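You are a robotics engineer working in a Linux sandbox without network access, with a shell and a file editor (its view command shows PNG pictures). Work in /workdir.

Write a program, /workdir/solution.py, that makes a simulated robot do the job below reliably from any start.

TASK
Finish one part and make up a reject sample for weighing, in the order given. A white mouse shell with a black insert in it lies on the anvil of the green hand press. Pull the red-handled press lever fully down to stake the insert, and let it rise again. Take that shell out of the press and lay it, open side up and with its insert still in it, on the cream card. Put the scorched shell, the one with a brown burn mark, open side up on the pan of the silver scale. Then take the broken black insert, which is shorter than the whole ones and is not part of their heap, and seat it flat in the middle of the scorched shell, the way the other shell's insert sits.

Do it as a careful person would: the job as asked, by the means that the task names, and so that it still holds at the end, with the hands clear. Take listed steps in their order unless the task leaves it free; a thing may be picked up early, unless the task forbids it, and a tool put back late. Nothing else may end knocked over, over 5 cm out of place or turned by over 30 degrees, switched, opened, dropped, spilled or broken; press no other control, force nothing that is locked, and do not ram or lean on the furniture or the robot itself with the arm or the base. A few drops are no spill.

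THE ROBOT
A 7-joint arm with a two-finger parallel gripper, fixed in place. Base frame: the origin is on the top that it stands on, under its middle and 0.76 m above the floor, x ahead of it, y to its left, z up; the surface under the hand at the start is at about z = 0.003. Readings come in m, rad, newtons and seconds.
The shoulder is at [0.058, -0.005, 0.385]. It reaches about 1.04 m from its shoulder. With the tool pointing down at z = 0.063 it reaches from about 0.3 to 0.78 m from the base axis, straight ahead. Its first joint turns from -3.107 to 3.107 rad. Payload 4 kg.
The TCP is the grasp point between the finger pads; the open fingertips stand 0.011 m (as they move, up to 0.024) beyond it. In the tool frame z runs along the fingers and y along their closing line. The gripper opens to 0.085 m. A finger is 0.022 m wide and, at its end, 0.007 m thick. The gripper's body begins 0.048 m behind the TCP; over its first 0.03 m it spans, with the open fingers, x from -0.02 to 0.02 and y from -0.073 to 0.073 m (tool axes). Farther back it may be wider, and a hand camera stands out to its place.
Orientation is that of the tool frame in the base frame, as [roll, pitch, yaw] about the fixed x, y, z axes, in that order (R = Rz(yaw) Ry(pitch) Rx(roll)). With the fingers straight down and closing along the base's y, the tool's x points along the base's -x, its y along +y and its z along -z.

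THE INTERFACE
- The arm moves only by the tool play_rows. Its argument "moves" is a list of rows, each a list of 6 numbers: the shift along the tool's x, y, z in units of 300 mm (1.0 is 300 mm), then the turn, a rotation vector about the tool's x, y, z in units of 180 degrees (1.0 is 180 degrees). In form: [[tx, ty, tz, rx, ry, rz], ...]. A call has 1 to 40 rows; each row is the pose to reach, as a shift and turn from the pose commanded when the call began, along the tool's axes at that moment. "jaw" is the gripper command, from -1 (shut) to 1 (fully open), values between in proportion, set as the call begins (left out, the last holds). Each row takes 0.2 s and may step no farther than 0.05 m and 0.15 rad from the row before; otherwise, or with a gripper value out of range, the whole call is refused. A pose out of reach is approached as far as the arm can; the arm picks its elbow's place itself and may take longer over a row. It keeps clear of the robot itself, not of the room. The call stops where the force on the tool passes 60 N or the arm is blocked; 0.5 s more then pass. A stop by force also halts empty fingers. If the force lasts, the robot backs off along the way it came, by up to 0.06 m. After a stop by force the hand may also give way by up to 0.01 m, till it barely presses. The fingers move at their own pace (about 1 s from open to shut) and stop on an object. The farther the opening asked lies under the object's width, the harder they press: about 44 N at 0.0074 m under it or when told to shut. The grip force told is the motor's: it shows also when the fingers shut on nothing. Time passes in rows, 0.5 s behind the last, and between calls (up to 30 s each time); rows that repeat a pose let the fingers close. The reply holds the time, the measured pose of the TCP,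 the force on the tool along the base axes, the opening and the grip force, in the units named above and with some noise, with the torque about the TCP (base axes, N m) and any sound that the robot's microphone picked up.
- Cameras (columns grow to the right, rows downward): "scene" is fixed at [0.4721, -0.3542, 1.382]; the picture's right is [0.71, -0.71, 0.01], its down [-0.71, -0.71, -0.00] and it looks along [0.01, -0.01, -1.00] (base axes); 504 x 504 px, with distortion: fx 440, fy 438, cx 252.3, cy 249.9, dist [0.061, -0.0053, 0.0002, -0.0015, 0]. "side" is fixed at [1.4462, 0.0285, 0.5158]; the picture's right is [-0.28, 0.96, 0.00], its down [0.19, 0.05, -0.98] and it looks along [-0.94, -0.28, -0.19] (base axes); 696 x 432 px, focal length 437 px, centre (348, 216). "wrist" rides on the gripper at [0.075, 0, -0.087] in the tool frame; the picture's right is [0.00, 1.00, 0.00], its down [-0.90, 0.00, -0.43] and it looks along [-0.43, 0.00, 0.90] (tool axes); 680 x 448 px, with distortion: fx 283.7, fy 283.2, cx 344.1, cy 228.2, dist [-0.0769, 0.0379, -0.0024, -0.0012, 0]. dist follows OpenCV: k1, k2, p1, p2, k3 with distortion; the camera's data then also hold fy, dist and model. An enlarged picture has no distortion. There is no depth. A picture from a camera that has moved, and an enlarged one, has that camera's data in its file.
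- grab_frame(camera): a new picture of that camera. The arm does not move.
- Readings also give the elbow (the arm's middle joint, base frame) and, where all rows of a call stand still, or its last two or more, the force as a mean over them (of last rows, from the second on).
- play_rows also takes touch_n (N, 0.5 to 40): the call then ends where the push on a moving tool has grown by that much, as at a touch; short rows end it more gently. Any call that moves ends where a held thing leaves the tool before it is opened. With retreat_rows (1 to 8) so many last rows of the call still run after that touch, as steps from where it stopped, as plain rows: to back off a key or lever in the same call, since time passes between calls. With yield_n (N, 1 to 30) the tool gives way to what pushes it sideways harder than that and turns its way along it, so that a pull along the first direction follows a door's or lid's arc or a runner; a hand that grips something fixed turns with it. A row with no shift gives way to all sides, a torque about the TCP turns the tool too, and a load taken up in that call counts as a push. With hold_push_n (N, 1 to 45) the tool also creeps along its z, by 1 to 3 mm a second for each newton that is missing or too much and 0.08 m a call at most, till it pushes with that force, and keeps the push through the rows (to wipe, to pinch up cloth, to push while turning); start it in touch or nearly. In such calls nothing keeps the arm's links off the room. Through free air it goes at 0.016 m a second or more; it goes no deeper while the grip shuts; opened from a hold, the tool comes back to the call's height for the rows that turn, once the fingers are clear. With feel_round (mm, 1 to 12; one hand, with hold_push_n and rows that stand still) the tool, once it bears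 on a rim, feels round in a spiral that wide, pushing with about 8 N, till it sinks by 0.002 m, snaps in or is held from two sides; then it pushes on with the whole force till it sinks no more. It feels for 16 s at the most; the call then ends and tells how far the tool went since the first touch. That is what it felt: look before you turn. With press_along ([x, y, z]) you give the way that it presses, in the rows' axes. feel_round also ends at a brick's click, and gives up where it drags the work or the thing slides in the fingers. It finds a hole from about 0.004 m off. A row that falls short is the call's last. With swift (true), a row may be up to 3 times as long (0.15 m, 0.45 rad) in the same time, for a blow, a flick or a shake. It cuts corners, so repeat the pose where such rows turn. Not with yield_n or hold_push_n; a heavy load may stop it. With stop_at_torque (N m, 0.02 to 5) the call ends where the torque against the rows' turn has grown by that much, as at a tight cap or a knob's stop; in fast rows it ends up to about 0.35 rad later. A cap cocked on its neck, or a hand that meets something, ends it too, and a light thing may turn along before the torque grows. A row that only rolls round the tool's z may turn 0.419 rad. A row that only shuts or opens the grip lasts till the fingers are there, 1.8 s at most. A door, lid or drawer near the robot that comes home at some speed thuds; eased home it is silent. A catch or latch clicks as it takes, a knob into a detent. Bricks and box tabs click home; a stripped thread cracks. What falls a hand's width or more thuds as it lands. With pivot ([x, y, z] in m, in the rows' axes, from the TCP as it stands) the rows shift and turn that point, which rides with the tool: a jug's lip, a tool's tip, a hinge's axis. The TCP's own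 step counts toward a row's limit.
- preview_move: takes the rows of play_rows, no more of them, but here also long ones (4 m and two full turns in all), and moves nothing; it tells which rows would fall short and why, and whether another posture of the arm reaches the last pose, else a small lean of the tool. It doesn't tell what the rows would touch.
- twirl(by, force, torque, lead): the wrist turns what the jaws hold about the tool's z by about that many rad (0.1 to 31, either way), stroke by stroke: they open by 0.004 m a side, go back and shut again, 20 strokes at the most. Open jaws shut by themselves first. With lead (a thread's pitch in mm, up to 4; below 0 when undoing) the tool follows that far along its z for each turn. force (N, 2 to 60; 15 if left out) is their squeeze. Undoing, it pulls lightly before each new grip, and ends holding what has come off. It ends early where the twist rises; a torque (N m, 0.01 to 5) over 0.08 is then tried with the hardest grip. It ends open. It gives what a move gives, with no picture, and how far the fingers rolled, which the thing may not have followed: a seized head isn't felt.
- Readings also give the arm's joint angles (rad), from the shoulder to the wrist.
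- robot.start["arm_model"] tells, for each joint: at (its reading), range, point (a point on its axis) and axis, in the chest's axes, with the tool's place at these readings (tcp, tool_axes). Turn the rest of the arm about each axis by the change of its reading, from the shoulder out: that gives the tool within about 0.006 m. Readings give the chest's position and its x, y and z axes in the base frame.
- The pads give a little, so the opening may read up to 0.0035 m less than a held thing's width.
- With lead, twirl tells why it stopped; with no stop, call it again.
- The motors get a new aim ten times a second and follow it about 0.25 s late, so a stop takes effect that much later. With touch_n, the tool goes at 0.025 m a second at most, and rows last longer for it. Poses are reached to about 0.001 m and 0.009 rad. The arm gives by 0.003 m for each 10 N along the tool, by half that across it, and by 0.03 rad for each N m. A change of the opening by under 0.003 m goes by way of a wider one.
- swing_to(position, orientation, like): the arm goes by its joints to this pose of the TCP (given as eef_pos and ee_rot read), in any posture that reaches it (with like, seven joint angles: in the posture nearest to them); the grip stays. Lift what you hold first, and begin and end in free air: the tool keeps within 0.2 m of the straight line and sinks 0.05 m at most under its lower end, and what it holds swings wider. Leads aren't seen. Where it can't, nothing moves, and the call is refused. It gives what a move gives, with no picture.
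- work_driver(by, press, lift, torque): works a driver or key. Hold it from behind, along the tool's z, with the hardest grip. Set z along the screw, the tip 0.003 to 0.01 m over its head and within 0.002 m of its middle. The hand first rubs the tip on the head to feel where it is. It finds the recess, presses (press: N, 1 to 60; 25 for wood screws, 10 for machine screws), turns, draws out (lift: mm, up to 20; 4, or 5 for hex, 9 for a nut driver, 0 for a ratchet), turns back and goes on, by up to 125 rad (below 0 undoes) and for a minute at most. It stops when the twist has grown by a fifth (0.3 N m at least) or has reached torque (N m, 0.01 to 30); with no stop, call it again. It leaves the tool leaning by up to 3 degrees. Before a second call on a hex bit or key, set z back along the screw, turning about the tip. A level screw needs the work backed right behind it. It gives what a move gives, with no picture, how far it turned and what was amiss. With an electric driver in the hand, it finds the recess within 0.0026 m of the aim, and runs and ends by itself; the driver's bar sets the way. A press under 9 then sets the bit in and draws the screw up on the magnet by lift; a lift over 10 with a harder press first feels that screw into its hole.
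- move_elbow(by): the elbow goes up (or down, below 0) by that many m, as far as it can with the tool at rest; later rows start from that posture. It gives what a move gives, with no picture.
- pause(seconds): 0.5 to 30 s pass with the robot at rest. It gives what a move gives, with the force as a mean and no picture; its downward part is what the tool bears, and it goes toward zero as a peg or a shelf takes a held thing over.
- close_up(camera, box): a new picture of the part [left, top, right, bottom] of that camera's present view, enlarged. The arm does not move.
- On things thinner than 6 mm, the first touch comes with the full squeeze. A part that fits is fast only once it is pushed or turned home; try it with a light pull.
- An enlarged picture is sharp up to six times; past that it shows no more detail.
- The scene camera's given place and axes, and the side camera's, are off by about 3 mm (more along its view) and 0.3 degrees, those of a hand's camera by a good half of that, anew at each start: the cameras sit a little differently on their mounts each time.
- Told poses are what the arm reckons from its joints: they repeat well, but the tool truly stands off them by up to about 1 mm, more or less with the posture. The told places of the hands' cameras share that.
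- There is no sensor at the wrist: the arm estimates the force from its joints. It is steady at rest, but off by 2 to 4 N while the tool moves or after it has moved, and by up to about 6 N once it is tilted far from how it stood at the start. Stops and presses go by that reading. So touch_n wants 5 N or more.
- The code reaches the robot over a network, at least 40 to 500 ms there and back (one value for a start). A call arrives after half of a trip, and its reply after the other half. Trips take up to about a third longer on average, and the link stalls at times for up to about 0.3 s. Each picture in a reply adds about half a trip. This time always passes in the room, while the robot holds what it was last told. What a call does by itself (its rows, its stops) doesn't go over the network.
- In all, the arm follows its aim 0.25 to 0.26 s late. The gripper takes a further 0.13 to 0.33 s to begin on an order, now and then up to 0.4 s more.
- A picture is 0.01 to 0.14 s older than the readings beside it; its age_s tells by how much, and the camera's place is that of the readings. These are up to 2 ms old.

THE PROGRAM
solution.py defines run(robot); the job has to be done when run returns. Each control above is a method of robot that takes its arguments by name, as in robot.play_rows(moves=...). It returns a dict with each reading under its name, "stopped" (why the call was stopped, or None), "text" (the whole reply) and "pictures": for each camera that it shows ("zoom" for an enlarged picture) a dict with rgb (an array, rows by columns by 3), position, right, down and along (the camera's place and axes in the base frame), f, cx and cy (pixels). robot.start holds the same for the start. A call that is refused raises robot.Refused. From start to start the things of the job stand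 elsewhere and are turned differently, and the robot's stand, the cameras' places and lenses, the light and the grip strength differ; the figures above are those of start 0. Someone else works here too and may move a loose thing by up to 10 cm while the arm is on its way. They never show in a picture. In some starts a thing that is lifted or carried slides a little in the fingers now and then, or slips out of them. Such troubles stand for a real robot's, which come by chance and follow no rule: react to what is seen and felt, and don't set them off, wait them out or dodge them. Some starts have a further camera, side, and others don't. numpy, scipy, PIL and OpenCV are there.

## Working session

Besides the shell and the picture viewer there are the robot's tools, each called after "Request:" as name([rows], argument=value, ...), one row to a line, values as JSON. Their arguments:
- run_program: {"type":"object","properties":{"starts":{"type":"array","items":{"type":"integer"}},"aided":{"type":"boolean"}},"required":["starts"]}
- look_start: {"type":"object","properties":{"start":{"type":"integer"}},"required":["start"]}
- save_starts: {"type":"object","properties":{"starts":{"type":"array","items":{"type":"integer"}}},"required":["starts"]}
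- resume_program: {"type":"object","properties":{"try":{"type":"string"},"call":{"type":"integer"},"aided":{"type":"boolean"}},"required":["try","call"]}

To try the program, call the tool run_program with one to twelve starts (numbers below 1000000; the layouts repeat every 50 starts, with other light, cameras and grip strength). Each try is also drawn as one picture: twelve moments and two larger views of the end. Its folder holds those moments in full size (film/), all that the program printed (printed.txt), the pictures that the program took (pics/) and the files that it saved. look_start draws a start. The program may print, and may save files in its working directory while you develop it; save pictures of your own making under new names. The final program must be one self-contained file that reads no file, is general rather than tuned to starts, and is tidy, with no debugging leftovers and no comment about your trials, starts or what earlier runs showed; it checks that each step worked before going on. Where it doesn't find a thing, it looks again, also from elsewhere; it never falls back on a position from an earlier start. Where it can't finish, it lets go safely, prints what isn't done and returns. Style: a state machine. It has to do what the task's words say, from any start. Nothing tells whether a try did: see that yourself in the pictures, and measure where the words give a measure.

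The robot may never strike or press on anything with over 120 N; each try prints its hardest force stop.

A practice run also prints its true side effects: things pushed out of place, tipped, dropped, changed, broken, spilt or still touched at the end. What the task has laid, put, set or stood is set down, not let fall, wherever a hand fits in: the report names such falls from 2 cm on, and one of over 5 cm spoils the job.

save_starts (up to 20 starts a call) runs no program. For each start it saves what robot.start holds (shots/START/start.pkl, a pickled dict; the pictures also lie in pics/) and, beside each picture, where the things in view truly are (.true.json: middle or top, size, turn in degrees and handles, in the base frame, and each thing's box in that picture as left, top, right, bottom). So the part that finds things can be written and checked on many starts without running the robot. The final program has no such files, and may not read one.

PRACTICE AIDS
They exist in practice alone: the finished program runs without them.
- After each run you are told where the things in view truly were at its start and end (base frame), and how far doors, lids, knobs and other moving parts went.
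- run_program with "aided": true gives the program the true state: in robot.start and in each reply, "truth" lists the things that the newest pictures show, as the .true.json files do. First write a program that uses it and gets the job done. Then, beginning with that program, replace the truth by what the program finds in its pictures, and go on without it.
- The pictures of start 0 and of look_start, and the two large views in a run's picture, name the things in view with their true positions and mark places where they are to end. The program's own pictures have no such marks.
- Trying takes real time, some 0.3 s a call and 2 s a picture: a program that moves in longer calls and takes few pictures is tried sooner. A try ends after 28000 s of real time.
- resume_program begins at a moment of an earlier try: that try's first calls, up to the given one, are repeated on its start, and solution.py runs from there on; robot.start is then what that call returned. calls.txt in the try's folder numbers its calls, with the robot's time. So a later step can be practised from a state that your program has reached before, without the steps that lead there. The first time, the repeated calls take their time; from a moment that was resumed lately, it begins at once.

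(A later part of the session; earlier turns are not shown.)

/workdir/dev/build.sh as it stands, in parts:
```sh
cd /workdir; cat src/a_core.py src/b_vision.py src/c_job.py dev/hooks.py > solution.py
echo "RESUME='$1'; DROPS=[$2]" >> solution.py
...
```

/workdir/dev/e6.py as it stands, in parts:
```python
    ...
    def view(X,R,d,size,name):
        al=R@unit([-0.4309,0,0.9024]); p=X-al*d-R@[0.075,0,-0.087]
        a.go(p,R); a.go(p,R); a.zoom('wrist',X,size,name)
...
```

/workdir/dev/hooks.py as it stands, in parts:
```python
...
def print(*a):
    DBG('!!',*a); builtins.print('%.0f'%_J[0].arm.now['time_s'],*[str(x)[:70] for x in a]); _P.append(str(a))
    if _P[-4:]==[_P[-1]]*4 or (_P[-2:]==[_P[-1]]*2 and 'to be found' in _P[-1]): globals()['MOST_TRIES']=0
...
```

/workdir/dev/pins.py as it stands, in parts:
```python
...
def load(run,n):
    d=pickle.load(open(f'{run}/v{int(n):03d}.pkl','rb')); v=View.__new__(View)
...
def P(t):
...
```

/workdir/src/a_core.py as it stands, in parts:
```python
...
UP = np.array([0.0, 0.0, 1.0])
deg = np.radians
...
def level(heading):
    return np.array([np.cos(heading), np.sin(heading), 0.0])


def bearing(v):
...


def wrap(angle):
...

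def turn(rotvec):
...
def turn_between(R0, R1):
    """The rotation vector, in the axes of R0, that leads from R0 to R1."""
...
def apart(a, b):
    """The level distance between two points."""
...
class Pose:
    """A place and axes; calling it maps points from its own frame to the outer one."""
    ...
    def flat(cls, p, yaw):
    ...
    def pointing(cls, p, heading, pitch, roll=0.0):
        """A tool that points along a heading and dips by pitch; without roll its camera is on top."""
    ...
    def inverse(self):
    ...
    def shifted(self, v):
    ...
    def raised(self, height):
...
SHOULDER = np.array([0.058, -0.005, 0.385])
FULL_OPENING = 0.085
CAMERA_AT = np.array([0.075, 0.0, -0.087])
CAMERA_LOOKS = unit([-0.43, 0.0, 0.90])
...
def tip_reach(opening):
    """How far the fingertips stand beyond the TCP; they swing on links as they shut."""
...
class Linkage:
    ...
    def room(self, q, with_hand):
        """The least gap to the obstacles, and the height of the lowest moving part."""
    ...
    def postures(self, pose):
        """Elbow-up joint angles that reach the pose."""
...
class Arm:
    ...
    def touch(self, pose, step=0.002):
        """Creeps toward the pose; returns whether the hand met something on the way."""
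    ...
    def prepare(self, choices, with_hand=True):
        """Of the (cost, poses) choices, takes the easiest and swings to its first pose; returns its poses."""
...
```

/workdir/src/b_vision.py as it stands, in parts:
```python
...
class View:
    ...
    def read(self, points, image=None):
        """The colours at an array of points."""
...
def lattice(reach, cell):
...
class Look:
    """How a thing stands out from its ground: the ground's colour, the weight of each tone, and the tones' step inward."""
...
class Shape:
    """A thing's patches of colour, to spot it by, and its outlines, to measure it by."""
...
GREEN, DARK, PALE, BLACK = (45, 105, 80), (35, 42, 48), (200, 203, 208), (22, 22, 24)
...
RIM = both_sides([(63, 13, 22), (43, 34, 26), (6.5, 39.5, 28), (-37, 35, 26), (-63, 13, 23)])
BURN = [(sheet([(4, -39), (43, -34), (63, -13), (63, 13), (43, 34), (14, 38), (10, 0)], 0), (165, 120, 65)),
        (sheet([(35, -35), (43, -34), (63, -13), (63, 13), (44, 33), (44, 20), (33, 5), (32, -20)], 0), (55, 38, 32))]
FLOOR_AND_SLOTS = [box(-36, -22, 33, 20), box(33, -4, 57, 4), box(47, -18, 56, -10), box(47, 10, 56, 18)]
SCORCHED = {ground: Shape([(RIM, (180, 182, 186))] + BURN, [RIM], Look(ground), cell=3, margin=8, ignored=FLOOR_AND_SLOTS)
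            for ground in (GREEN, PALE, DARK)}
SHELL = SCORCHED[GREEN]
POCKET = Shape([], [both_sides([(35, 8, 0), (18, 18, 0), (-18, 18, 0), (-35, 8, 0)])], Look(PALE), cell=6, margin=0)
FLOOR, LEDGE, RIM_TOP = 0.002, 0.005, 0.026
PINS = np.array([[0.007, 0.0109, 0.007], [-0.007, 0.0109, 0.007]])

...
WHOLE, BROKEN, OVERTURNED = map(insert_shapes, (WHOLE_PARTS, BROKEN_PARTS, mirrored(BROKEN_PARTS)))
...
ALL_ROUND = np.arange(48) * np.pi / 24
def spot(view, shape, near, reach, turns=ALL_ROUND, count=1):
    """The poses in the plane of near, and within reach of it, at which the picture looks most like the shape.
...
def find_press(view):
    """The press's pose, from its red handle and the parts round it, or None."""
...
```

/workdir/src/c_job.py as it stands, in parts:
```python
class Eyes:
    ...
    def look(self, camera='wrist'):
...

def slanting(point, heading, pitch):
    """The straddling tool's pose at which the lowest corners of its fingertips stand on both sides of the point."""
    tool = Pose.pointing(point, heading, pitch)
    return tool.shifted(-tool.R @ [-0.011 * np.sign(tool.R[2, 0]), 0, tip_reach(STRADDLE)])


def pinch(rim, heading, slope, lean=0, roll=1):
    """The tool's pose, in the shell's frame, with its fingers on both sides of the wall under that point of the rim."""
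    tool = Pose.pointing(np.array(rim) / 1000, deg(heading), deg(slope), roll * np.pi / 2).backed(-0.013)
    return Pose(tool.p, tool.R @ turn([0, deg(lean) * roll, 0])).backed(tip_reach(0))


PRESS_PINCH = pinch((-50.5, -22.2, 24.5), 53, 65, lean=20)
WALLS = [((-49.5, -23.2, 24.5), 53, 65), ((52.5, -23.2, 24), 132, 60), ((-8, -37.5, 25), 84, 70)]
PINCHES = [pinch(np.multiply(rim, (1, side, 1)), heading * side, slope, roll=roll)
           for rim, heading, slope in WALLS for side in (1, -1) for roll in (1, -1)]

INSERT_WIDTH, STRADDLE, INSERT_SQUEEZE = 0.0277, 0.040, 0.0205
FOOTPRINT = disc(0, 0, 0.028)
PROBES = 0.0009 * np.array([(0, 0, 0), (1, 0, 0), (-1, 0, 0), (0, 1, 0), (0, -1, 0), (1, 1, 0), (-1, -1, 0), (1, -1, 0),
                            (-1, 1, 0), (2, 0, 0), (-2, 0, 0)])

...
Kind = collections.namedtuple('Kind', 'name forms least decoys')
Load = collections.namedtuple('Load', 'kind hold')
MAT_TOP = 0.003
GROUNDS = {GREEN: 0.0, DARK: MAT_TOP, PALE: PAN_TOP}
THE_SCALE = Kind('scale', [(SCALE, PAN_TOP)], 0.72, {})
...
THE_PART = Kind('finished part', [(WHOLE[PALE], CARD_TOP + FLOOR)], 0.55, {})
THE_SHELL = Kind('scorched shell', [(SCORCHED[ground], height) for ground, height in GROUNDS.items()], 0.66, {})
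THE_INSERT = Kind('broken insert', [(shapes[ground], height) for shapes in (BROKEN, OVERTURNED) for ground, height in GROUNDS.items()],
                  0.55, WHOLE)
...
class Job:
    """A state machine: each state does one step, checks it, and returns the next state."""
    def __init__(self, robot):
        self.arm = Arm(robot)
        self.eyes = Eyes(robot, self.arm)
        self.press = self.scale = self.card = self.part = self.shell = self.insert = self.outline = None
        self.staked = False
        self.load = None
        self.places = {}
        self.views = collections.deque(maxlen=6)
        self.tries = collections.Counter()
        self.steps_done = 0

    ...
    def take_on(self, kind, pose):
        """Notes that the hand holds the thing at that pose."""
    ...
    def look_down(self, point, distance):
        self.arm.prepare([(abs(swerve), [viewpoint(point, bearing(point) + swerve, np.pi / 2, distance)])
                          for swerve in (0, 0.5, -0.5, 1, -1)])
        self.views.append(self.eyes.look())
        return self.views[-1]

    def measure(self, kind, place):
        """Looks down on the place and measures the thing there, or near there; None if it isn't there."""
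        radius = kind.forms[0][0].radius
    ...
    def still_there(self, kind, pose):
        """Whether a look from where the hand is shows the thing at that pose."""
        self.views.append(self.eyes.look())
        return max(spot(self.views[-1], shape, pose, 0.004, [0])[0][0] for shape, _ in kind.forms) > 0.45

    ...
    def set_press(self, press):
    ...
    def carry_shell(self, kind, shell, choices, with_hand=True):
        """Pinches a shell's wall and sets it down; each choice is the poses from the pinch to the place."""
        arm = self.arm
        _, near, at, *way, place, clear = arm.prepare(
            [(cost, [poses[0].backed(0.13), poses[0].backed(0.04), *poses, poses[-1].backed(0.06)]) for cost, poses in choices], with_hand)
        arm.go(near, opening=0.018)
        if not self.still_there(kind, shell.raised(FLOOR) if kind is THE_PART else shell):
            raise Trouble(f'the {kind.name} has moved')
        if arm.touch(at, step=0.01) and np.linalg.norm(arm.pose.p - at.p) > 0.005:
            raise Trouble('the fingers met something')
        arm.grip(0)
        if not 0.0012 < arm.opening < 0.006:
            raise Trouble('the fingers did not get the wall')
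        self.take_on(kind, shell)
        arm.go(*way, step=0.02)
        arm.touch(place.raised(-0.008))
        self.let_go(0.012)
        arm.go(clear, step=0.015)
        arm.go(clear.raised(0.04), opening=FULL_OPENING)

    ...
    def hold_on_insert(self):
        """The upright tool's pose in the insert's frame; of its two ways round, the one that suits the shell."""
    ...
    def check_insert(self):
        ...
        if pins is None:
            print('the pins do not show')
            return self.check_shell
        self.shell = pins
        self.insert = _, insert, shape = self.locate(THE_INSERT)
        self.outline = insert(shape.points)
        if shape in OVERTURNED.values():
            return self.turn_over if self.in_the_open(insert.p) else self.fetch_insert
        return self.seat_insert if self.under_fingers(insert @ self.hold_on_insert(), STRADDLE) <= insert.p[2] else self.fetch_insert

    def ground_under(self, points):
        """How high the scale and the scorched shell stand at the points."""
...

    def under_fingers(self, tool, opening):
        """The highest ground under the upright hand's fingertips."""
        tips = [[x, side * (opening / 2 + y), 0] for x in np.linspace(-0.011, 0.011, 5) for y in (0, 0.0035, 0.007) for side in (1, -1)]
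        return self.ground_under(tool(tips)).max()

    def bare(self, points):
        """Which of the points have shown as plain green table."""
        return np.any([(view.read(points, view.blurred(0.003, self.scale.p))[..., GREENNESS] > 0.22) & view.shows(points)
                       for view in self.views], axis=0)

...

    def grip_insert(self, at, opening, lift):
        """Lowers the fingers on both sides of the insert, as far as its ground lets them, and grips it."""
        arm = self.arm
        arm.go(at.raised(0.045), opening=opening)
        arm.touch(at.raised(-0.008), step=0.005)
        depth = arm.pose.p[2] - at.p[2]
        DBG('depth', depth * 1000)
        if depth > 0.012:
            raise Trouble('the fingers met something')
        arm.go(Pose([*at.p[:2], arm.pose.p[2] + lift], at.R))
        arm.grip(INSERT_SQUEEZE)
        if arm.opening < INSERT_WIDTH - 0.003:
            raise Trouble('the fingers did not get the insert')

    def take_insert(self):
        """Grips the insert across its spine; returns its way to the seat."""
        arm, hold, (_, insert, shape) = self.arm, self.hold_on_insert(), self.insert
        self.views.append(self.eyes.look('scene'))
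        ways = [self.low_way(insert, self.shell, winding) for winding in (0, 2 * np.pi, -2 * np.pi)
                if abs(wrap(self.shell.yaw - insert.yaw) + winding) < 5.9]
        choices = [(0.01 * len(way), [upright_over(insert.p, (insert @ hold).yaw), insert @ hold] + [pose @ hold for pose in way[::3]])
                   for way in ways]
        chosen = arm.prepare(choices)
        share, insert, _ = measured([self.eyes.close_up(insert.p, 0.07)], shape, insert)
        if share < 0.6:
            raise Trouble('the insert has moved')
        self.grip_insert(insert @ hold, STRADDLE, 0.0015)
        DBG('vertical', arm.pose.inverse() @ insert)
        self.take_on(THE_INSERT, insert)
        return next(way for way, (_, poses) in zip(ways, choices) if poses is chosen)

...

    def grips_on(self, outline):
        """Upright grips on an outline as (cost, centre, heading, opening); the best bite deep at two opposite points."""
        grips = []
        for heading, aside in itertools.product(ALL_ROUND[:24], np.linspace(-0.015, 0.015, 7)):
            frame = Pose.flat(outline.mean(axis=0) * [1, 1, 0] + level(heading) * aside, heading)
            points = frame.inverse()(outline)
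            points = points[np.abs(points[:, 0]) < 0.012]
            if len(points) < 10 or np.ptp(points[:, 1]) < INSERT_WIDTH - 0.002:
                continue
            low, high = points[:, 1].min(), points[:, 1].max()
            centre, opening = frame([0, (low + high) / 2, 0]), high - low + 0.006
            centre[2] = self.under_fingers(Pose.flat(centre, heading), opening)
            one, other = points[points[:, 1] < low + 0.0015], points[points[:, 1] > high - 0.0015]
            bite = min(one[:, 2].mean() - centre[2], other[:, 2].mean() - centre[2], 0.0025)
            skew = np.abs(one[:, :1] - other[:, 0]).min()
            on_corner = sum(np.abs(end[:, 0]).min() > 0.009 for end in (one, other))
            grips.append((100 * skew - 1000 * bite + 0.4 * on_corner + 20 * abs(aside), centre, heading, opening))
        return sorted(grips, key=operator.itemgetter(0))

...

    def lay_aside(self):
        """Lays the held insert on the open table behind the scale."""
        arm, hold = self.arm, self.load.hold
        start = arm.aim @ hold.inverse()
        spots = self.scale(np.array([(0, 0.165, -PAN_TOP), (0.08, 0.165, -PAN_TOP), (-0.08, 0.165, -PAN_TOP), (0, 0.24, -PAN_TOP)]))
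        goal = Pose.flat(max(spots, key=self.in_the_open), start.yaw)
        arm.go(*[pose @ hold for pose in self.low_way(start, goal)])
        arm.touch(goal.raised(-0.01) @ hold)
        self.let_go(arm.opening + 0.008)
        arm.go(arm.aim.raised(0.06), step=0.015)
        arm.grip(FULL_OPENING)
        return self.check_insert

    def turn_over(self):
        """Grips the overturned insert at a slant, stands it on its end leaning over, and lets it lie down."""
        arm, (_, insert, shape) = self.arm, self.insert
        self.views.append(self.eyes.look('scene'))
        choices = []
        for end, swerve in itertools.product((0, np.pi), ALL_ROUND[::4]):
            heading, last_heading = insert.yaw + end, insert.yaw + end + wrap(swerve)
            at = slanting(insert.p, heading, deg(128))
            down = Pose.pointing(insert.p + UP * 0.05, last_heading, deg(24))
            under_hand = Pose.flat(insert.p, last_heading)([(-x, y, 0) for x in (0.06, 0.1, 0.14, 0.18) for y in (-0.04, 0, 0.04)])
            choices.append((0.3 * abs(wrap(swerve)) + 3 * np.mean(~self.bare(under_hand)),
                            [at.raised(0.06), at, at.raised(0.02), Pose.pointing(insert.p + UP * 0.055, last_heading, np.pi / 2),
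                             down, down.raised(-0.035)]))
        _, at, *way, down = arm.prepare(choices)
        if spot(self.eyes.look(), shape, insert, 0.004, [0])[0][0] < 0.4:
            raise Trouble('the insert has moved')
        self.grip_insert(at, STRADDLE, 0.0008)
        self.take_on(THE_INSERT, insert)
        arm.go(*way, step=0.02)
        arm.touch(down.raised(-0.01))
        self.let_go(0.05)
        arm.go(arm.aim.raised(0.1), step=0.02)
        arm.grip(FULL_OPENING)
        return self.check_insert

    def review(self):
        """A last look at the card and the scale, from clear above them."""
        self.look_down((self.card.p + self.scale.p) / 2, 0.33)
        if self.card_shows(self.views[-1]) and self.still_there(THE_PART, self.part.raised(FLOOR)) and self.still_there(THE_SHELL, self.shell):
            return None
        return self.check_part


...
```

View /workdir/runs/026_start11/film.png

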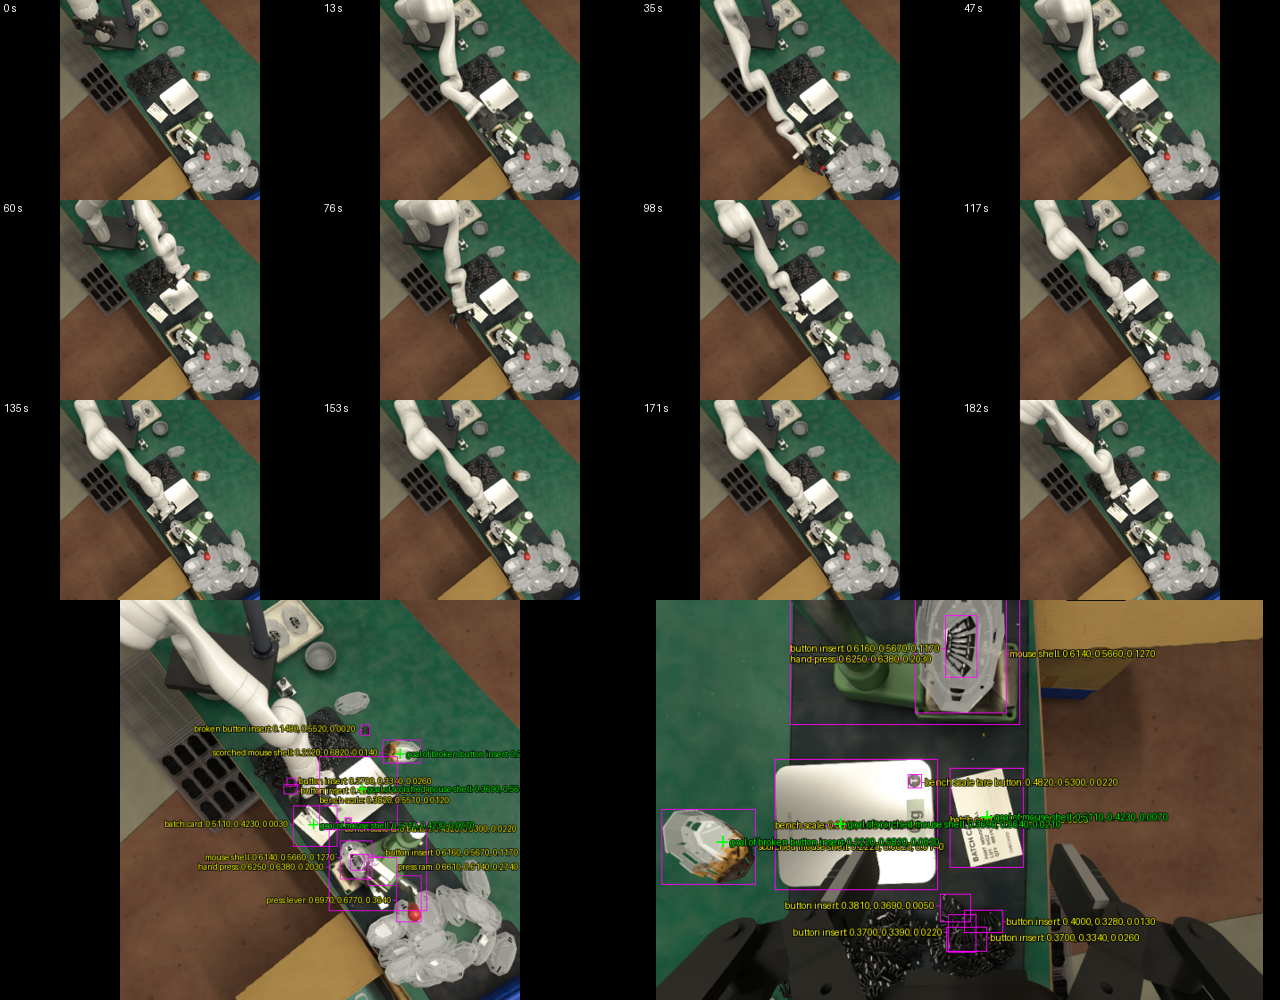

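```bash
cd /workdir && cat > dev/slips.py <<'E'
import re,sys,glob,numpy as np
def pose(t): return [float(x) for x in re.findall(r'-?\d+\.?\d*',t)]
for r in sorted(sum([glob.glob('/workdir/runs/'+a+'*') for a in sys.argv[1:]],[])):
    L=open(r+'/log.txt').read().split('\n'); seat=None
    for i,l in enumerate(L):
        if 'TRUE seat' in l: seat=pose(re.search(r'<[^>]*>',l)[0])
        if '!!' in l and 'slipped' in l:
            at=pose(re.search(r'at (<[^>]*>)',L[i-1])[1])
            nx=next((k for k in L[i:] if 'TRUE insert' in k),None)
            def rel(p):
                a=np.radians(seat[3]); d=np.subtract(p[:2],seat[:2]); return '(%4.0f %4.0f z%3.0f)'%(d[0]*np.cos(a)+d[1]*np.sin(a),-d[0]*np.sin(a)+d[1]*np.cos(a),p[2])
            t=pose(re.search(r'<[^>]*>',nx)[0]) if nx else None
            print(r.split('/')[-1],l.split()[0],l.split()[2],'tool',rel(at),re.search(r'move (\d+)',L[i-1])[1],re.search(r'row \d+',L[i-1])[0],'-> ',rel(t) if t else '', 'tilt',nx.split('> ')[1].split()[0] if nx else '')
E
python3 dev/slips.py 020 021 026; awk '/ 306 == check_insert/{f=1} f' runs/026_start13/log.txt | grep -v TRUE | cut -c1-150 | sed -n 10,26p
```

```text
021_start9 241 seat_insert: tool (   0    1 z 59) 1 row 3 ->  (  -1   -0 z 25) tilt 0
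026_start11 96 lay_part: tool ( 269  264 z148) 4 row 11 ->  ( 117  -87 z  2) tilt 0
026_start13 151 weigh_shell: tool ( 142 -173 z 67) 3 row 14 ->  (-115  -21 z  2) tilt 0
026_start13 301 seat_insert: tool (  -3  116 z 51) 44 row 40 ->  (   6  125 z  2) tilt 0
026_start13 907 seat_insert: tool (   1  142 z 32) 17 row 8 ->  (  -1  147 z  2) tilt 0
026_start13 1016 seat_insert: tool (   0   96 z 52) 17 row 15 ->   tilt 
026_start15 259 seat_insert: tool (  -4  -67 z 78) 36 row 36 ->  ( -87 -109 z  2) tilt 180
026_start16 249 seat_insert: tool (  79 -153 z 31) 32 row 12 ->  (  84 -157 z  2) tilt 0
026_start18 318 lay_aside: tool (  -4  135 z 30) 19 row 16 ->  (  -4  129 z  2) tilt 0
026_start19 214 seat_insert: tool (-108  226 z 31) 32 row 5 ->  (-109  229 z  2) tilt 0
026_start19 440 lay_aside: tool (   0   75 z 52) 19 row 4 ->  (  -4   71 z 23) tilt 0
026_start19 651 seat_insert: tool ( -15  141 z 31) 17 row 9 ->  ( -15  141 z  2) tilt 0
026_start19 813 lay_aside: tool ( -17  153 z 31) 19 row 18 ->  ( -16  151 z  2) tilt 0
026_start20 257 seat_insert: tool ( -55  156 z 31) 24 row 9 ->  ( -60  162 z  2) tilt 0
026_start20 316 seat_insert: tool ( -17  133 z 30) 20 row 12 ->  ( -26  139 z  2) tilt 0
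026_start20 518 lay_aside: tool (  -1   92 z 51) 15 row 6 ->  (  -1   85 z 23) tilt 0
026_start20 988 seat_insert: tool (  -1  154 z 30) 16 row 5 ->  (  -1  158 z  2) tilt 0
026_start22 276 seat_insert: tool (  53 -158 z 32) 32 row 18 ->  (  56 -163 z  2) tilt 0
026_start23 384 lay_aside: tool (  -2  167 z 31) 19 row 19 ->  (  -2  161 z  2) tilt 0
026_start23 568 seat_insert: tool (  -1   76 z 54) 17 row 17 ->  (  -0   83 z 23) tilt 0
026_start23 749 lay_aside: tool (  -2  142 z 32) 19 row 17 ->  (  -3  134 z  2) tilt 0
026_start23 804 seat_insert: tool (   1   73 z 57) 13 row 13 ->  (  -3   83 z 23) tilt 0
026_start23 853 lay_aside: tool (  -2   92 z 52) 19 row 8 ->  (  -3   87 z 23) tilt 0
026_start23 1033 lay_aside: tool (  -2   80 z 53) 19 row 5 ->   tilt 
 312    fit [view49] OVERTURNEDp <531.3 -311.2 23.0 y-0.5 t0.0> 0.00156 -> [<534.3 -313.6 23.0 y-2.1 t0.0> 0.1232]
 312    fit [view49] OVERTURNEDp <505.3 -336.8 23.0 y-75.5 t0.0> 0.00156 -> [<502.3 -338.7 23.0 y-91.5 t0.0> 0.1549]
 312 patch 3.5
 316    find_pins view50 <492.8 -299.9 21.0 y-45.5 t0.0> -> <492.4 -299.6 21.0 y-45.5 t0.0>
 320      swing <546.6 -205.3 87.1 y-20.6 t25.5> [-0.13, 0.86, 0.41, 2.05, 1.01, -0.35, -1.08]
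 323    sightings view52 broken insert [0.5748, -0.2159, 0.0] 0.13 -> [(0.69 <586.5 -217.2 0.0 y-37.5 t0.0> BROKENg) (0.58 <586.5 -217.2 3.0 y-37.5 t0
 327    sightings view53 broken insert [0.5865, -0.2172, 0.0] 0.012 -> [(0.74 <586.5 -217.2 0.0 y-37.5 t0.0> BROKENg) (0.68 <586.5 -217.2 3.0 y-37.5 t
 327    fit [view53] BROKENg <586.5 -217.2 0.0 y-37.5 t0.0> 0.00156 -> [<587.1 -217.2 0.0 y-39.0 t0.0> 0.993]
 327    fit [view53] BROKENd <586.5 -217.2 3.0 y-37.5 t0.0> 0.00156 -> [<586.9 -217.4 3.0 y-39.1 t0.0> 0.9155]
 327    fit [view53] OVERTURNEDg <580.0 -209.4 0.0 y-60.0 t0.0> 0.00156 -> [<580.5 -209.4 0.0 y-61.7 t0.0> 0.4965]
 327 == seat_insert
 336      swing <528.8 -170.0 73.0 y-39.0 t0.0> [-0.4, 0.9, -0.08, 1.67, 0.12, 0.57, -0.43]
 337    fit [view55] BROKENg <587.1 -217.2 0.0 y-39.0 t0.0> 0.00156 -> [<586.6 -217.2 0.0 y-39.1 t0.0> 0.993]
 339      move 1 <586.6 -217.2 67.6 y-39.1 t0.0> at <586.8 -217.8 68.1 y-39.1 t0.1> op 0.0402 0.1 F [-0.2 1.6 0.4]  
 341      move 1 <586.6 -217.2 14.6 y-39.1 t0.0> at <586.7 -217.0 37.3 y-39.2 t0.1> op 0.0406 0.1 F [-0.1 1.8 1.5] stopped in row 8: the force on the 
 341 depth 14.66
 341 !! seat_insert: the fingers met something
```

```bash
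cd /workdir && cat dev/pins.py | head -30; cat dev/vis.py | head -40; python3 - <<'E'
import json,glob
d=json.load(open(glob.glob('/workdir/shots/0/pics/*scene*.true.json')[0]))
T=d if isinstance(d,list) else d.get('things',d)
for t in T:
    if t['name']!='button insert': print({k:v for k,v in t.items() if k!='box'})
E
```

```text
exec(open('/workdir/dev/vis.py').read())
import re
def load(run,n):
    d=pickle.load(open(f'{run}/v{int(n):03d}.pkl','rb')); v=View.__new__(View)
    v.rgb=cv2.imdecode(d['jpg'],1)[...,::-1]; v.colours=tones(v.rgb); v.size=np.array(v.rgb.shape[1::-1]); v.eye=Pose(*d['eye']); v.focal,v.centre,v.lens=d['focal'],d['centre'],d['lens']; v.tool=Pose(*d['tool']); return v
def P(t):
    x=[float(k) for k in re.findall(r'-?\d+\.?\d*',t)]; return Pose.flat(np.array(x[:3])/1000,deg(x[3]))
if __name__=='__main__' and len(sys.argv)>1:
  ims=[]
  for a in sys.argv[1:]:
    run=glob.glob('/workdir/runs/'+a)[0]
    l=[l for l in open(run+'/log.txt') if 'find_pins' in l][0]
    v=load(run,re.search(r'view(\d+)',l)[1]); ps=[P(t) for t in re.findall(r'<[^>]*>',l)]
    pts=ps[0](PINS.mean(axis=0)+lattice(0.012,0.00006)[100:-100]); im=v.read(pts,np.float32(v.rgb))[...,::-1]
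    im=np.ascontiguousarray(np.clip((im-im.mean())*2.5+128,0,255).astype(np.uint8))
    if len(ps)>1:
      for pin in ps[1](PINS):
        u=(ps[0].inverse()(pin)-PINS.mean(axis=0))[:2]/0.00006+[im.shape[1]//2,im.shape[0]//2]; cv2.circle(im,(int(u[0]),int(u[1])),22,(0,0,255),1)
    cv2.putText(im,a,(4,18),0,0.6,(0,255,255),2); ims.append(im)
  sheet_of(ims,cols=3,w=400)
import glob,pickle,time,sys,json
exec(open('/workdir/src/a_core.py').read()); exec(open('/workdir/src/b_vision.py').read())
RUNS=sorted(glob.glob('/workdir/runs/011_*')+glob.glob('/workdir/runs/012_*')+glob.glob('/workdir/runs/016_*'))
def data(tag,runs=None):
    for r in runs or RUNS:
        for f in sorted(glob.glob(f'{r}/[0-9][0-9]_{tag}.pkl')): yield '/'.join(f.split('/')[-2:])[:-4],pickle.load(open(f,'rb'))
def truth(d,name,near=None):
    ts=[t for t in d['truth'] if t['name']==name]
    if not ts: return None
    t=ts[0] if near is None else min(ts,key=lambda t:apart(t['centre'],near))
    P=Pose.flat(t['top'] if 'top' in t else [*t['centre'][:2],t['foot_top_z'][0]],deg(t['yaw'])); P.tilt=t.get('tilt',0)
    if name=='broken button insert': P.p=P([0.0063,0,0])
    return P
def err(P,T,sym=2*np.pi):
    e=T.inverse()(P.p)*1000; a=(P.yaw-T.yaw+sym/2)%sym-sym/2
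    return '%6.1f %6.1f %6.1f°'%(e[0],e[1],np.degrees(a))
def draw(pic,shape,pose,label=''):
    im=pic['rgb'][...,::-1].copy(); v=View(pic)
    for u in v.pixels(pose(shape.points)): cv2.circle(im,(int(u[0]*16),int(u[1]*16)),20,(0,0,255),-1,cv2.LINE_AA,4)
    cv2.putText(im,label,(4,18),0,0.6,(0,255,255),2); return im
def sheet_of(ims,out='/tmp/a.png',cols=4,w=500):
    ims=[cv2.resize(im,(w,int(im.shape[0]*w/im.shape[1])),interpolation=cv2.INTER_AREA) for im in ims]; rows=[]
    for i in range(0,len(ims),cols):
        r=ims[i:i+cols]; h=max(x.shape[0] for x in r)
        rows.append(np.hstack([cv2.copyMakeBorder(x,0,h-x.shape[0],0,0,0) for x in r]+[np.zeros((h,w,3),np.uint8)]*(cols-len(r))))
    cv2.imwrite(out,np.vstack(rows))
{'name': 'press lever', 'centre': [0.606, -0.625, 0.364], 'handles': [[0.591, -0.653, 0.472]], 'moves': 'turns', 'axis': [0.86, -0.51, 0.0], 'pivot': [0.621, -0.604, 0.275], 'now': -0.0, 'shut_open': [0.0, 110.0]}
{'name': 'mouse shell', 'centre': [0.537, -0.595, 0.129], 'size': [0.128, 0.08, 0.028], 'yaw': -49.0, 'tilt': 0, 'foot_top_z': [0.115, 0.143]}
{'name': 'batch card', 'centre': [0.354, -0.452, 0.003], 'size': [0.127, 0.076, 0.0], 'yaw': -45.0, 'tilt': 0, 'foot_top_z': [0.003, 0.004]}
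{'name': 'scorched mouse shell', 'centre': [0.609, -0.157, 0.014], 'size': [0.128, 0.08, 0.028], 'yaw': -81.0, 'tilt': 0, 'foot_top_z': [0.0, 0.028]}
{'name': 'bench scale pan', 'top': [0.494, -0.298, 0.021], 'size': [0.146, 0.14], 'yaw': -45.0}
{'name': 'broken button insert', 'centre': [0.554, 0.066, 0.002], 'size': [0.042, 0.028, 0.004], 'yaw': -88.0, 'tilt': 0, 'foot_top_z': [0.0, 0.004]}
{'name': 'mouse shell seat', 'top': [0.609, -0.157, 0.002], 'size': [0.062, 0.033], 'yaw': -81.0}
```

```bash
cd /workdir && cat > dev/stilltest.py <<'E'
import sys; sys.argv=sys.argv[:1]
exec(open('/workdir/dev/pins.py').read())
C={}
for name,w,ign,margin in (('w0',(0,1,0),FLOOR_AND_SLOTS,8),('w0n',(0,1,0),(),8),('w.1',(0.1,1,0.3),FLOOR_AND_SLOTS,8),('w.2',(0.2,1,1),FLOOR_AND_SLOTS,8),('w0m',(0,1,0),(),3)):
    C[name]=[Shape([(RIM,(180,182,186))]+BURN,[RIM],Look(g,w),cell=3,margin=margin,ignored=ign) for g in (GREEN,PALE)]
C['old']=list(SCORCHED.values())
res={k:[] for k in C}; tags=[]
for run in sorted(glob.glob('/workdir/runs/026_*')+glob.glob('/workdir/runs/021_*')):
    L=open(run+'/log.txt').read().split('\n'); n=0
    for i,l in enumerate(L):
        if 'still_there scorched' in l and n<7:
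            v=re.search(r'view(\d+)',L[i-1]); ts=[k for k in L[i-6:i] if 'TRUE seat' in k]
            if not v or not ts: continue
            p=P(re.search(r'<[^>]*>',l)[0]); t=P(re.search(r'<[^>]*>',ts[-1])[0])
            if apart(p.p,t.p)>0.005: continue
            n+=1; view=load(run,v[1]); tags.append((run[-11:],v[1]))
            for k,shapes in C.items():
                f=lambda q:max(spot(view,s,q,0.004,[0])[0][0] for s in shapes)
                res[k].append([f(p)]+[max(f(p.shifted(level(a+p.yaw)*d)) for a in np.arange(4)*np.pi/2) for d in (0.02,0.04,0.07)])
for k,r in res.items():
    r=np.array(r); print(k,len(r),'true',np.round(np.percentile(r[:,0],[0,5,50]),2),tags[r[:,0].argmin()],'false 2/4/7cm',*[np.round(np.percentile(r[:,j],[50,100]),2) for j in (1,2,3)])
E
time python3 dev/stilltest.py
```

```text
w0 72 true [0.63 0.7  0.76] ('026_start16', '46') false 2/4/7cm [0.5  0.59] [0.44 0.51] [0.2  0.43]
w0n 72 true [0.66 0.71 0.76] ('026_start16', '46') false 2/4/7cm [0.61 0.67] [0.45 0.5 ] [0.21 0.56]
w.1 72 true [0.61 0.67 0.75] ('026_start16', '46') false 2/4/7cm [0.49 0.58] [0.43 0.5 ] [0.15 0.38]
w.2 72 true [0.57 0.59 0.74] ('026_start16', '46') false 2/4/7cm [0.45 0.55] [0.39 0.46] [0.11 0.24]
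w0m 72 true [0.57 0.71 0.76] ('026_start22', '21') false 2/4/7cm [0.63 0.69] [0.48 0.54] [0.25 0.66]
old 72 true [0.19 0.2  0.68] ('026_start19', '56') false 2/4/7cm [0.44 0.6 ] [0.39 0.52] [0.32 0.58]
real	1m18.234s
user	1m17.680s
sys	0m0.181s
```

```bash
cd /workdir && cat > dev/stilltest2.py <<'E'
import sys; sys.argv=sys.argv[:1]
exec(open('/workdir/dev/pins.py').read())
C={}
for name,w,g,margin in (('w0 pale',(0,1,0),PALE,8),('w0 pale m2',(0,1,0),PALE,2),('w.05 pale m4',(0.05,1,0.2),PALE,4)):
    C[name]=Shape([(RIM,(180,182,186))]+BURN,[RIM],Look(g,w),cell=3,margin=margin,ignored=FLOOR_AND_SLOTS)
res={k:[] for k in C}; tags=[]; part=[]
for run in sorted(glob.glob('/workdir/runs/026_*')+glob.glob('/workdir/runs/021_*')):
    L=open(run+'/log.txt').read().split('\n'); n=0
    for i,l in enumerate(L):
        v=re.search(r'view(\d+)',L[i-1])
        if 'still_there finished' in l and v:
            p=P(re.search(r'<[^>]*>',l)[0]); s,q=spot(load(run,v[1]),WHOLE[PALE],p,0.03,deg(np.arange(-30,31,10)))[0]; part.append([s,apart(q.p,p.p)*1000,abs(np.degrees(wrap(q.yaw-p.yaw)))])
        if 'still_there scorched' in l and n<7:
            ts=[k for k in L[i-6:i] if 'TRUE seat' in k]
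            if not v or not ts: continue
            p=P(re.search(r'<[^>]*>',l)[0]); t=P(re.search(r'<[^>]*>',ts[-1])[0])
            if apart(p.p,t.p)>0.005: continue
            n+=1; view=load(run,v[1]); tags.append((run[-11:],v[1]))
            for k,shape in C.items():
                s,q=spot(view,shape,p,0.03,deg(np.arange(-30,31,10)))[0]
                res[k].append([s,apart(q.p,p.p)*1000,abs(np.degrees(wrap(q.yaw-p.yaw)))])
res['part']=part
for k,r in res.items():
    r=np.array(r); print(k,len(r),np.round(np.percentile(r[:,0],[0,5,50]),2),'off',np.round(np.percentile(r[:,1],[50,95,100]),1),'yaw',np.round(np.percentile(r[:,2],[50,95,100]),1))
E
time python3 dev/stilltest2.py
```

```text
w0 pale 72 [0.67 0.7  0.74] off [3.  7.5 9.5] yaw [ 0. 10. 20.]
w0 pale m2 72 [0.67 0.67 0.76] off [ 3.   7.5 13.4] yaw [ 0. 10. 30.]
w.05 pale m4 72 [0.67 0.67 0.75] off [ 3.   8.7 12.4] yaw [ 0.  14.5 30. ]
part 16 [0.77 0.78 0.8 ] off [1.3 2.  2.6] yaw [0. 0. 0.]
real	0m7.156s
user	0m7.264s
sys	0m0.064s
```

```bash
cd /workdir && cp -r src dev/src_v2 && python3 - <<'E'
import re
p='src/b_vision.py'; s=open(p).read()
s=s.replace('''SHELL = SCORCHED[GREEN]
''','''SHELL = SCORCHED[GREEN]
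# The burn's warm colour alone: it shows also where the black fingers hide a part of the shell.
BURN_MARK = Shape([(RIM, PALE)] + BURN, [RIM], Look(PALE, weights=(0, 1, 0)), cell=3, margin=8, ignored=FLOOR_AND_SLOTS)
''')
open(p,'w').write(s)
p='src/c_job.py'; s=open(p).read()
s=s.replace('''        self.views.append(self.eyes.look())
        return max(spot(self.views[-1], shape, pose, 0.004, [0])[0][0] for shape, _ in kind.forms) > 0.45
''','''        self.views.append(self.eyes.look())
        shape, pose = (BURN_MARK, pose) if kind is THE_SHELL else (WHOLE[PALE], pose.raised(FLOOR))
        likeness, seen = spot(self.views[-1], shape, pose, 0.03, deg(np.arange(-40, 41, 10)))[0]
        return likeness > 0.5 and apart(seen.p, pose.p) < 0.014 and abs(wrap(seen.yaw - pose.yaw)) < deg(35)
''')
s=s.replace("self.still_there(kind, shell.raised(FLOOR) if kind is THE_PART else shell)","self.still_there(kind, shell)")
s=s.replace("self.still_there(THE_PART, self.part.raised(FLOOR))","self.still_there(THE_PART, self.part)")
s=s.replace('"""Whether a look from where the hand is shows the thing at that pose."""','"""Whether a look from where the hand is shows that shell at that pose."""')
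open(p,'w').write(s)
E
cat > dev/off.py <<'E'
import pickle,sys,time,re,glob
def DBG(*a): pass
exec(''.join(open('/workdir/src/'+f).read() for f in ('a_core.py','b_vision.py','c_job.py')))
class Fake:
    class Refused(Exception): pass
    def __init__(s,n): s.start=pickle.load(open(f'/workdir/shots/{n}/start.pkl','rb'))
def job(n):
    j=Job(Fake(n)); j.set_press(find_press(j.eyes.cameras['scene'])); j.arm.swing=lambda p,q:None
    import json
    T=json.load(open(glob.glob(f'/workdir/shots/{n}/pics/*scene*.true.json')[0])); T=T if isinstance(T,list) else T['things']
    t=next(t for t in T if t['name']=='bench scale pan'); j.scale=Pose.flat(t['top'],deg(t['yaw'])); j.shell=j.scale
    return j
E
python3 - <<'E'
exec(open('/workdir/dev/off.py').read())
j=job(15); L=j.arm.linkage
p=np.array([0.645,-0.217,0])
for pitch,z in ((128,0.03),(24,0.05),(24,0.015),(30,0.02),(35,0.02)):
    out=[]
    for h in range(0,360,30):
        T=Pose.pointing(p+UP*z,bearing(p)+deg(h),deg(pitch)); qs=L.postures(T)
        out.append('%3.0f'%(1000*max(L.room(q,False)[1] for q in qs)) if qs else '  -')
    print(pitch,z,*out)
E
```

```text
128 0.03   -   -   -  87  87  87  87  87  87  87   -   -
24 0.05  53  53  53  53   -   -   -   -   -  53  53  53
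24 0.015  18  18  18  18   -   -   -   -   -  18  18  18
30 0.02  36  36  36  36   -   -   -   -   -  36  36  36
35 0.02  47  47  47  47   -   -   -   -   -  47  47  47
```

```bash
cd /workdir && python3 - <<'E'
p='src/c_job.py'; s=open(p).read()
def sub(a,b):
    global s
    assert s.count(a)==1,(s.count(a),a); s=s.replace(a,b)
def cut(a,b,new):
    global s
    i=s.index(a); j=s.index(b,i); s=s[:i]+new+s[j:]
cut('def slanting(','def pinch(','''def slanting(point, heading, pitch):
    """The straddling tool's pose at which the lowest ends of its fingertips stand on both sides of the point."""
    tool = Pose.pointing(point, heading, pitch)
    return tool.shifted(-tool.R @ [-HALF_FINGER * np.sign(tool.R[2, 0].round(3)), 0, tip_reach(STRADDLE)])


def finger_points(opening):
    """Points on both fingers, in the tool's frame; a finger thickens from its tip on."""
    return np.array([(x, side * (opening / 2 + share * (0.007 + 0.3 * back)), tip_reach(opening) - back)
                     for x in np.linspace(-HALF_FINGER, HALF_FINGER, 9) for side in (1, -1) for share in (0, 0.5, 1)
                     for back in (0, 0.004, 0.012, 0.024)])


def nipped(tool, opening, outline, margin):
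    """The outline's points, in the tool's frame, that lie between the pads by that margin, from one pad to the other."""
    points = tool.inverse()(outline)
    points = points[(np.abs(points[:, 0]) < HALF_FINGER - margin) & (points[:, 2] < tip_reach(opening) - margin)]
    return points[np.argsort(points[:, 1])]


''')
sub("INSERT_WIDTH, STRADDLE, INSERT_SQUEEZE = 0.0277, 0.040, 0.0205","INSERT_WIDTH, STRADDLE, SQUEEZE = 0.0277, 0.040, 0.0072")
cut("    def under_fingers(","    def bare(",'''    def resting(self, tool, opening):
        """The tool raised or lowered till its fingers just rest on what is under them."""
        points = tool(finger_points(opening))
        return tool.raised((self.ground_under(points) - points[:, 2]).max())

''')
sub("        return self.seat_insert if self.under_fingers(insert @ self.hold_on_insert(), STRADDLE) <= insert.p[2] else self.fetch_insert",
"""        tool = insert @ self.hold_on_insert()
        return self.seat_insert if self.resting(tool, STRADDLE).p[2] < tool.p[2] + 0.001 else self.fetch_insert""")
sub("def grip_insert(self, at, opening, lift):","def grip_insert(self, at, opening, width, lift):")
sub("""        arm.grip(INSERT_SQUEEZE)
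        if arm.opening < INSERT_WIDTH - 0.003:""","""        arm.grip(width - SQUEEZE)
        if arm.opening < width - SQUEEZE + 0.002:""")
sub("self.grip_insert(insert @ hold, STRADDLE, 0.0015)","self.grip_insert(insert @ hold, STRADDLE, INSERT_WIDTH, 0.0015)")
sub("self.grip_insert(at, STRADDLE, 0.0008)","self.grip_insert(at, STRADDLE, INSERT_WIDTH, 0.0008)")
cut("    def grips_on(","    def lay_aside(",'''    def grip_on(self, outline, tool):
        """The grip that the fingers get when they come down near that pose, or None; the best bite deep at opposite points."""
        for _ in range(2):
            ends = nipped(tool, STRADDLE, outline, -0.0015)[:, 1]
            if not len(ends):
                return None
            opening = ends[-1] - ends[0] + 0.005
            tool = self.resting(tool.shifted(tool.R[:, 1] * (ends[0] + ends[-1]) / 2), opening)
        tool = max(tool, self.resting(tool, opening - 0.005), key=lambda pose: pose.p[2])
        bites = [nipped(tool, opening, outline, margin) for margin in (-0.001, 0, 0.0005, 0.001, 0.0015, 0.002)]
        widths = np.array([np.ptp(points[:, 1]) if len(points) else 0 for points in bites])
        points, width = bites[1], widths[1]
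        if width < 0.02:
            return None
        one, other = (points[np.abs(points[:, 1] - end) < 0.0007][:, ::2] for end in points[[0, -1], 1])
        skew = np.linalg.norm(one[:, None] - other, axis=2).min()
        return Grip(150 * np.minimum(widths[0] - widths, 0.004).sum() + 150 * skew + abs(tool.R[2, 0]), tool, opening, width)

    def grips_on(self, outline):
        """Distinct grips on the outline, upright or slanting, the best first."""
        under = np.append(outline.mean(axis=0)[:2], outline[:, 2].min() - 0.003)
        grips = filter(None, (self.grip_on(outline, slanting(under + level(heading) * aside, heading, deg(pitch)))
                              for heading in ALL_ROUND[:24] for aside in np.linspace(-0.02, 0.02, 17) for pitch in (90, 60, 120)))
        distinct = []
        for grip in sorted(grips, key=operator.attrgetter('cost')):
            if all(np.linalg.norm(turn_between(grip.tool.R, other.tool.R)) > 0.3 for other in distinct):
                distinct.append(grip)
        return distinct

    def fetch_insert(self):
        """Takes the insert out of a tight place, by whatever grip fits there."""
        grips = self.grips_on(self.outline)
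        for grip in grips[:4]: DBG('grip', grip.cost, self.shell.inverse() @ grip.tool, grip.opening, grip.width)
        tools = [(grip.cost + self.tried_grips(grip) + 0.2 * (tool.R[2, 0] < -0.1), tool, grip) for grip in grips[:6]
                 for tool in (grip.tool, grip.tool @ Pose.flat([0, 0, 0], np.pi))]
        _, at, _ = self.arm.prepare([(5 * cost, [tool.raised(0.08), tool, tool.shifted(self.scale.R[:, 1] * 0.05 + UP * 0.03)])
                                     for cost, tool, _ in tools])
        grip = next(grip for _, tool, grip in tools if tool is at)
        DBG('grip chosen', grip.cost)
        self.grips.append(grip)
        self.grip_insert(at, grip.opening, grip.width, 0)
        self.take_on(THE_INSERT, Pose.flat([*self.outline.mean(axis=0)[:2], at(finger_points(grip.opening))[:, 2].min()], 0))
        return self.lay_aside

    def tried_grips(self, grip):
        """How often a grip like this one has been tried."""
        return sum(apart(grip.tool.p, old.tool.p) < 0.004 and np.linalg.norm(turn_between(grip.tool.R, old.tool.R)) < 0.2
                   for old in self.grips)

''')
sub("Load = collections.namedtuple('Load', 'kind hold')\n","Load = collections.namedtuple('Load', 'kind hold')\nGrip = collections.namedtuple('Grip', 'cost tool opening width')\n")
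sub("        self.places = {}\n","        self.places = {}\n        self.grips = []\n")
sub("            down = Pose.pointing(insert.p + UP * 0.05, last_heading, deg(24))","            down = Pose.pointing(insert.p + UP * 0.062, last_heading, deg(24))")
sub("""                            [at.raised(0.06), at, at.raised(0.02), Pose.pointing(insert.p + UP * 0.055, last_heading, np.pi / 2),
                             down, down.raised(-0.035)]))
        _, at, *way, down = arm.prepare(choices)""","""                            [at.raised(0.06), at, at.raised(0.02), Pose.pointing(down.p, last_heading, np.pi / 2), down]))
        _, at, *way = arm.prepare(choices)""")
sub("        arm.touch(down.raised(-0.01))\n","        arm.touch(way[-1].raised(-0.06), step=0.004)\n")
open(p,'w').write(s)
p='src/a_core.py'; s=open(p).read()
sub("FULL_OPENING = 0.085\n","FULL_OPENING, HALF_FINGER = 0.085, 0.011\n")
open(p,'w').write(s)
E
cat > dev/griptest.py <<'E'
exec(open('/workdir/dev/off.py').read())
j=job(8); S=j.shell; sh=BROKEN[PALE]
def lie(x,y,z,yaw,rx=0,ry=0): return S.raised(FLOOR)@Pose(np.array([x,y,z])/1000,turn(UP*deg(yaw))@turn([deg(rx),deg(ry),0]))
ims=[]
for a in [(6,-7,0.7,0,-5),(0,-4.2,0,0),(1,1,3,5,12),(5,3,2,90),(-8,-10,2,30,-8),(0,45,-2,10),(0,124,-23,5),(0,0,0,0)]:
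    P=lie(*a); o=P(sh.points); t=time.time(); G=j.grips_on(o); print(a,'%.1fs'%(time.time()-t),[('%.2f'%g.cost,round(g.width*1000),round(np.degrees(np.arcsin(g.tool.R[2,0])))) for g in G[:4]])
    c=S.inverse()(P.p); pts=S(lattice(0.045,0.00025)+c*[1,1,0]); h=j.ground_under(pts.reshape(-1,3)).reshape(pts.shape[:2])
    im=cv2.cvtColor(np.uint8(np.clip(230-(h-0.021)*8000,40,255)),cv2.COLOR_GRAY2BGR)
    px=lambda p:tuple(np.int32((S.inverse()(p)-c)[:2]/0.00025+180).tolist())
    for p in o: cv2.circle(im,px(p),1,(0,0,0),-1)
    for g,col in zip(G[:2],[(0,0,255),(255,0,0)]):
        f=g.tool(finger_points(g.opening))
        for p in f[f[:,2]<f[:,2].min()+0.0045]: cv2.circle(im,px(p),2,col,-1)
    ims.append(im[::-1])
cv2.imwrite('/tmp/a.png',np.vstack([np.hstack(ims[:4]),np.hstack(ims[4:])]))
E
python3 dev/griptest.py
```

```text
(6, -7, 0.7, 0, -5) 4.7s [('1.60', 32, 30), ('2.41', 29, -30), ('2.47', 37, 0), ('2.49', 37, 30)]
(0, -4.2, 0, 0) 5.1s [('1.46', 44, -30), ('1.73', 28, 30), ('1.85', 28, -30), ('2.18', 26, 30)]
(1, 1, 3, 5, 12) 8.1s [('1.44', 35, 0), ('1.64', 30, 30), ('1.65', 44, 0), ('1.79', 27, -30)]
(5, 3, 2, 90) 5.8s [('0.71', 28, 30), ('0.71', 28, -30), ('0.82', 36, 30), ('1.31', 30, 0)]
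(-8, -10, 2, 30, -8) 4.5s [('1.25', 36, 0), ('2.01', 36, -30), ('2.26', 36, 0), ('2.54', 28, 30)]
(0, 45, -2, 10) 3.7s [('0.88', 28, 0), ('1.09', 33, 0), ('1.73', 28, 30), ('2.73', 26, -30)]
(0, 124, -23, 5) 7.7s [('0.21', 28, 0), ('0.60', 40, 0), ('0.62', 35, 0), ('0.69', 44, 0)]
(0, 0, 0, 0) 6.2s [('1.32', 37, -30), ('1.84', 34, 30), ('2.25', 32, -30), ('2.70', 34, 30)]
```

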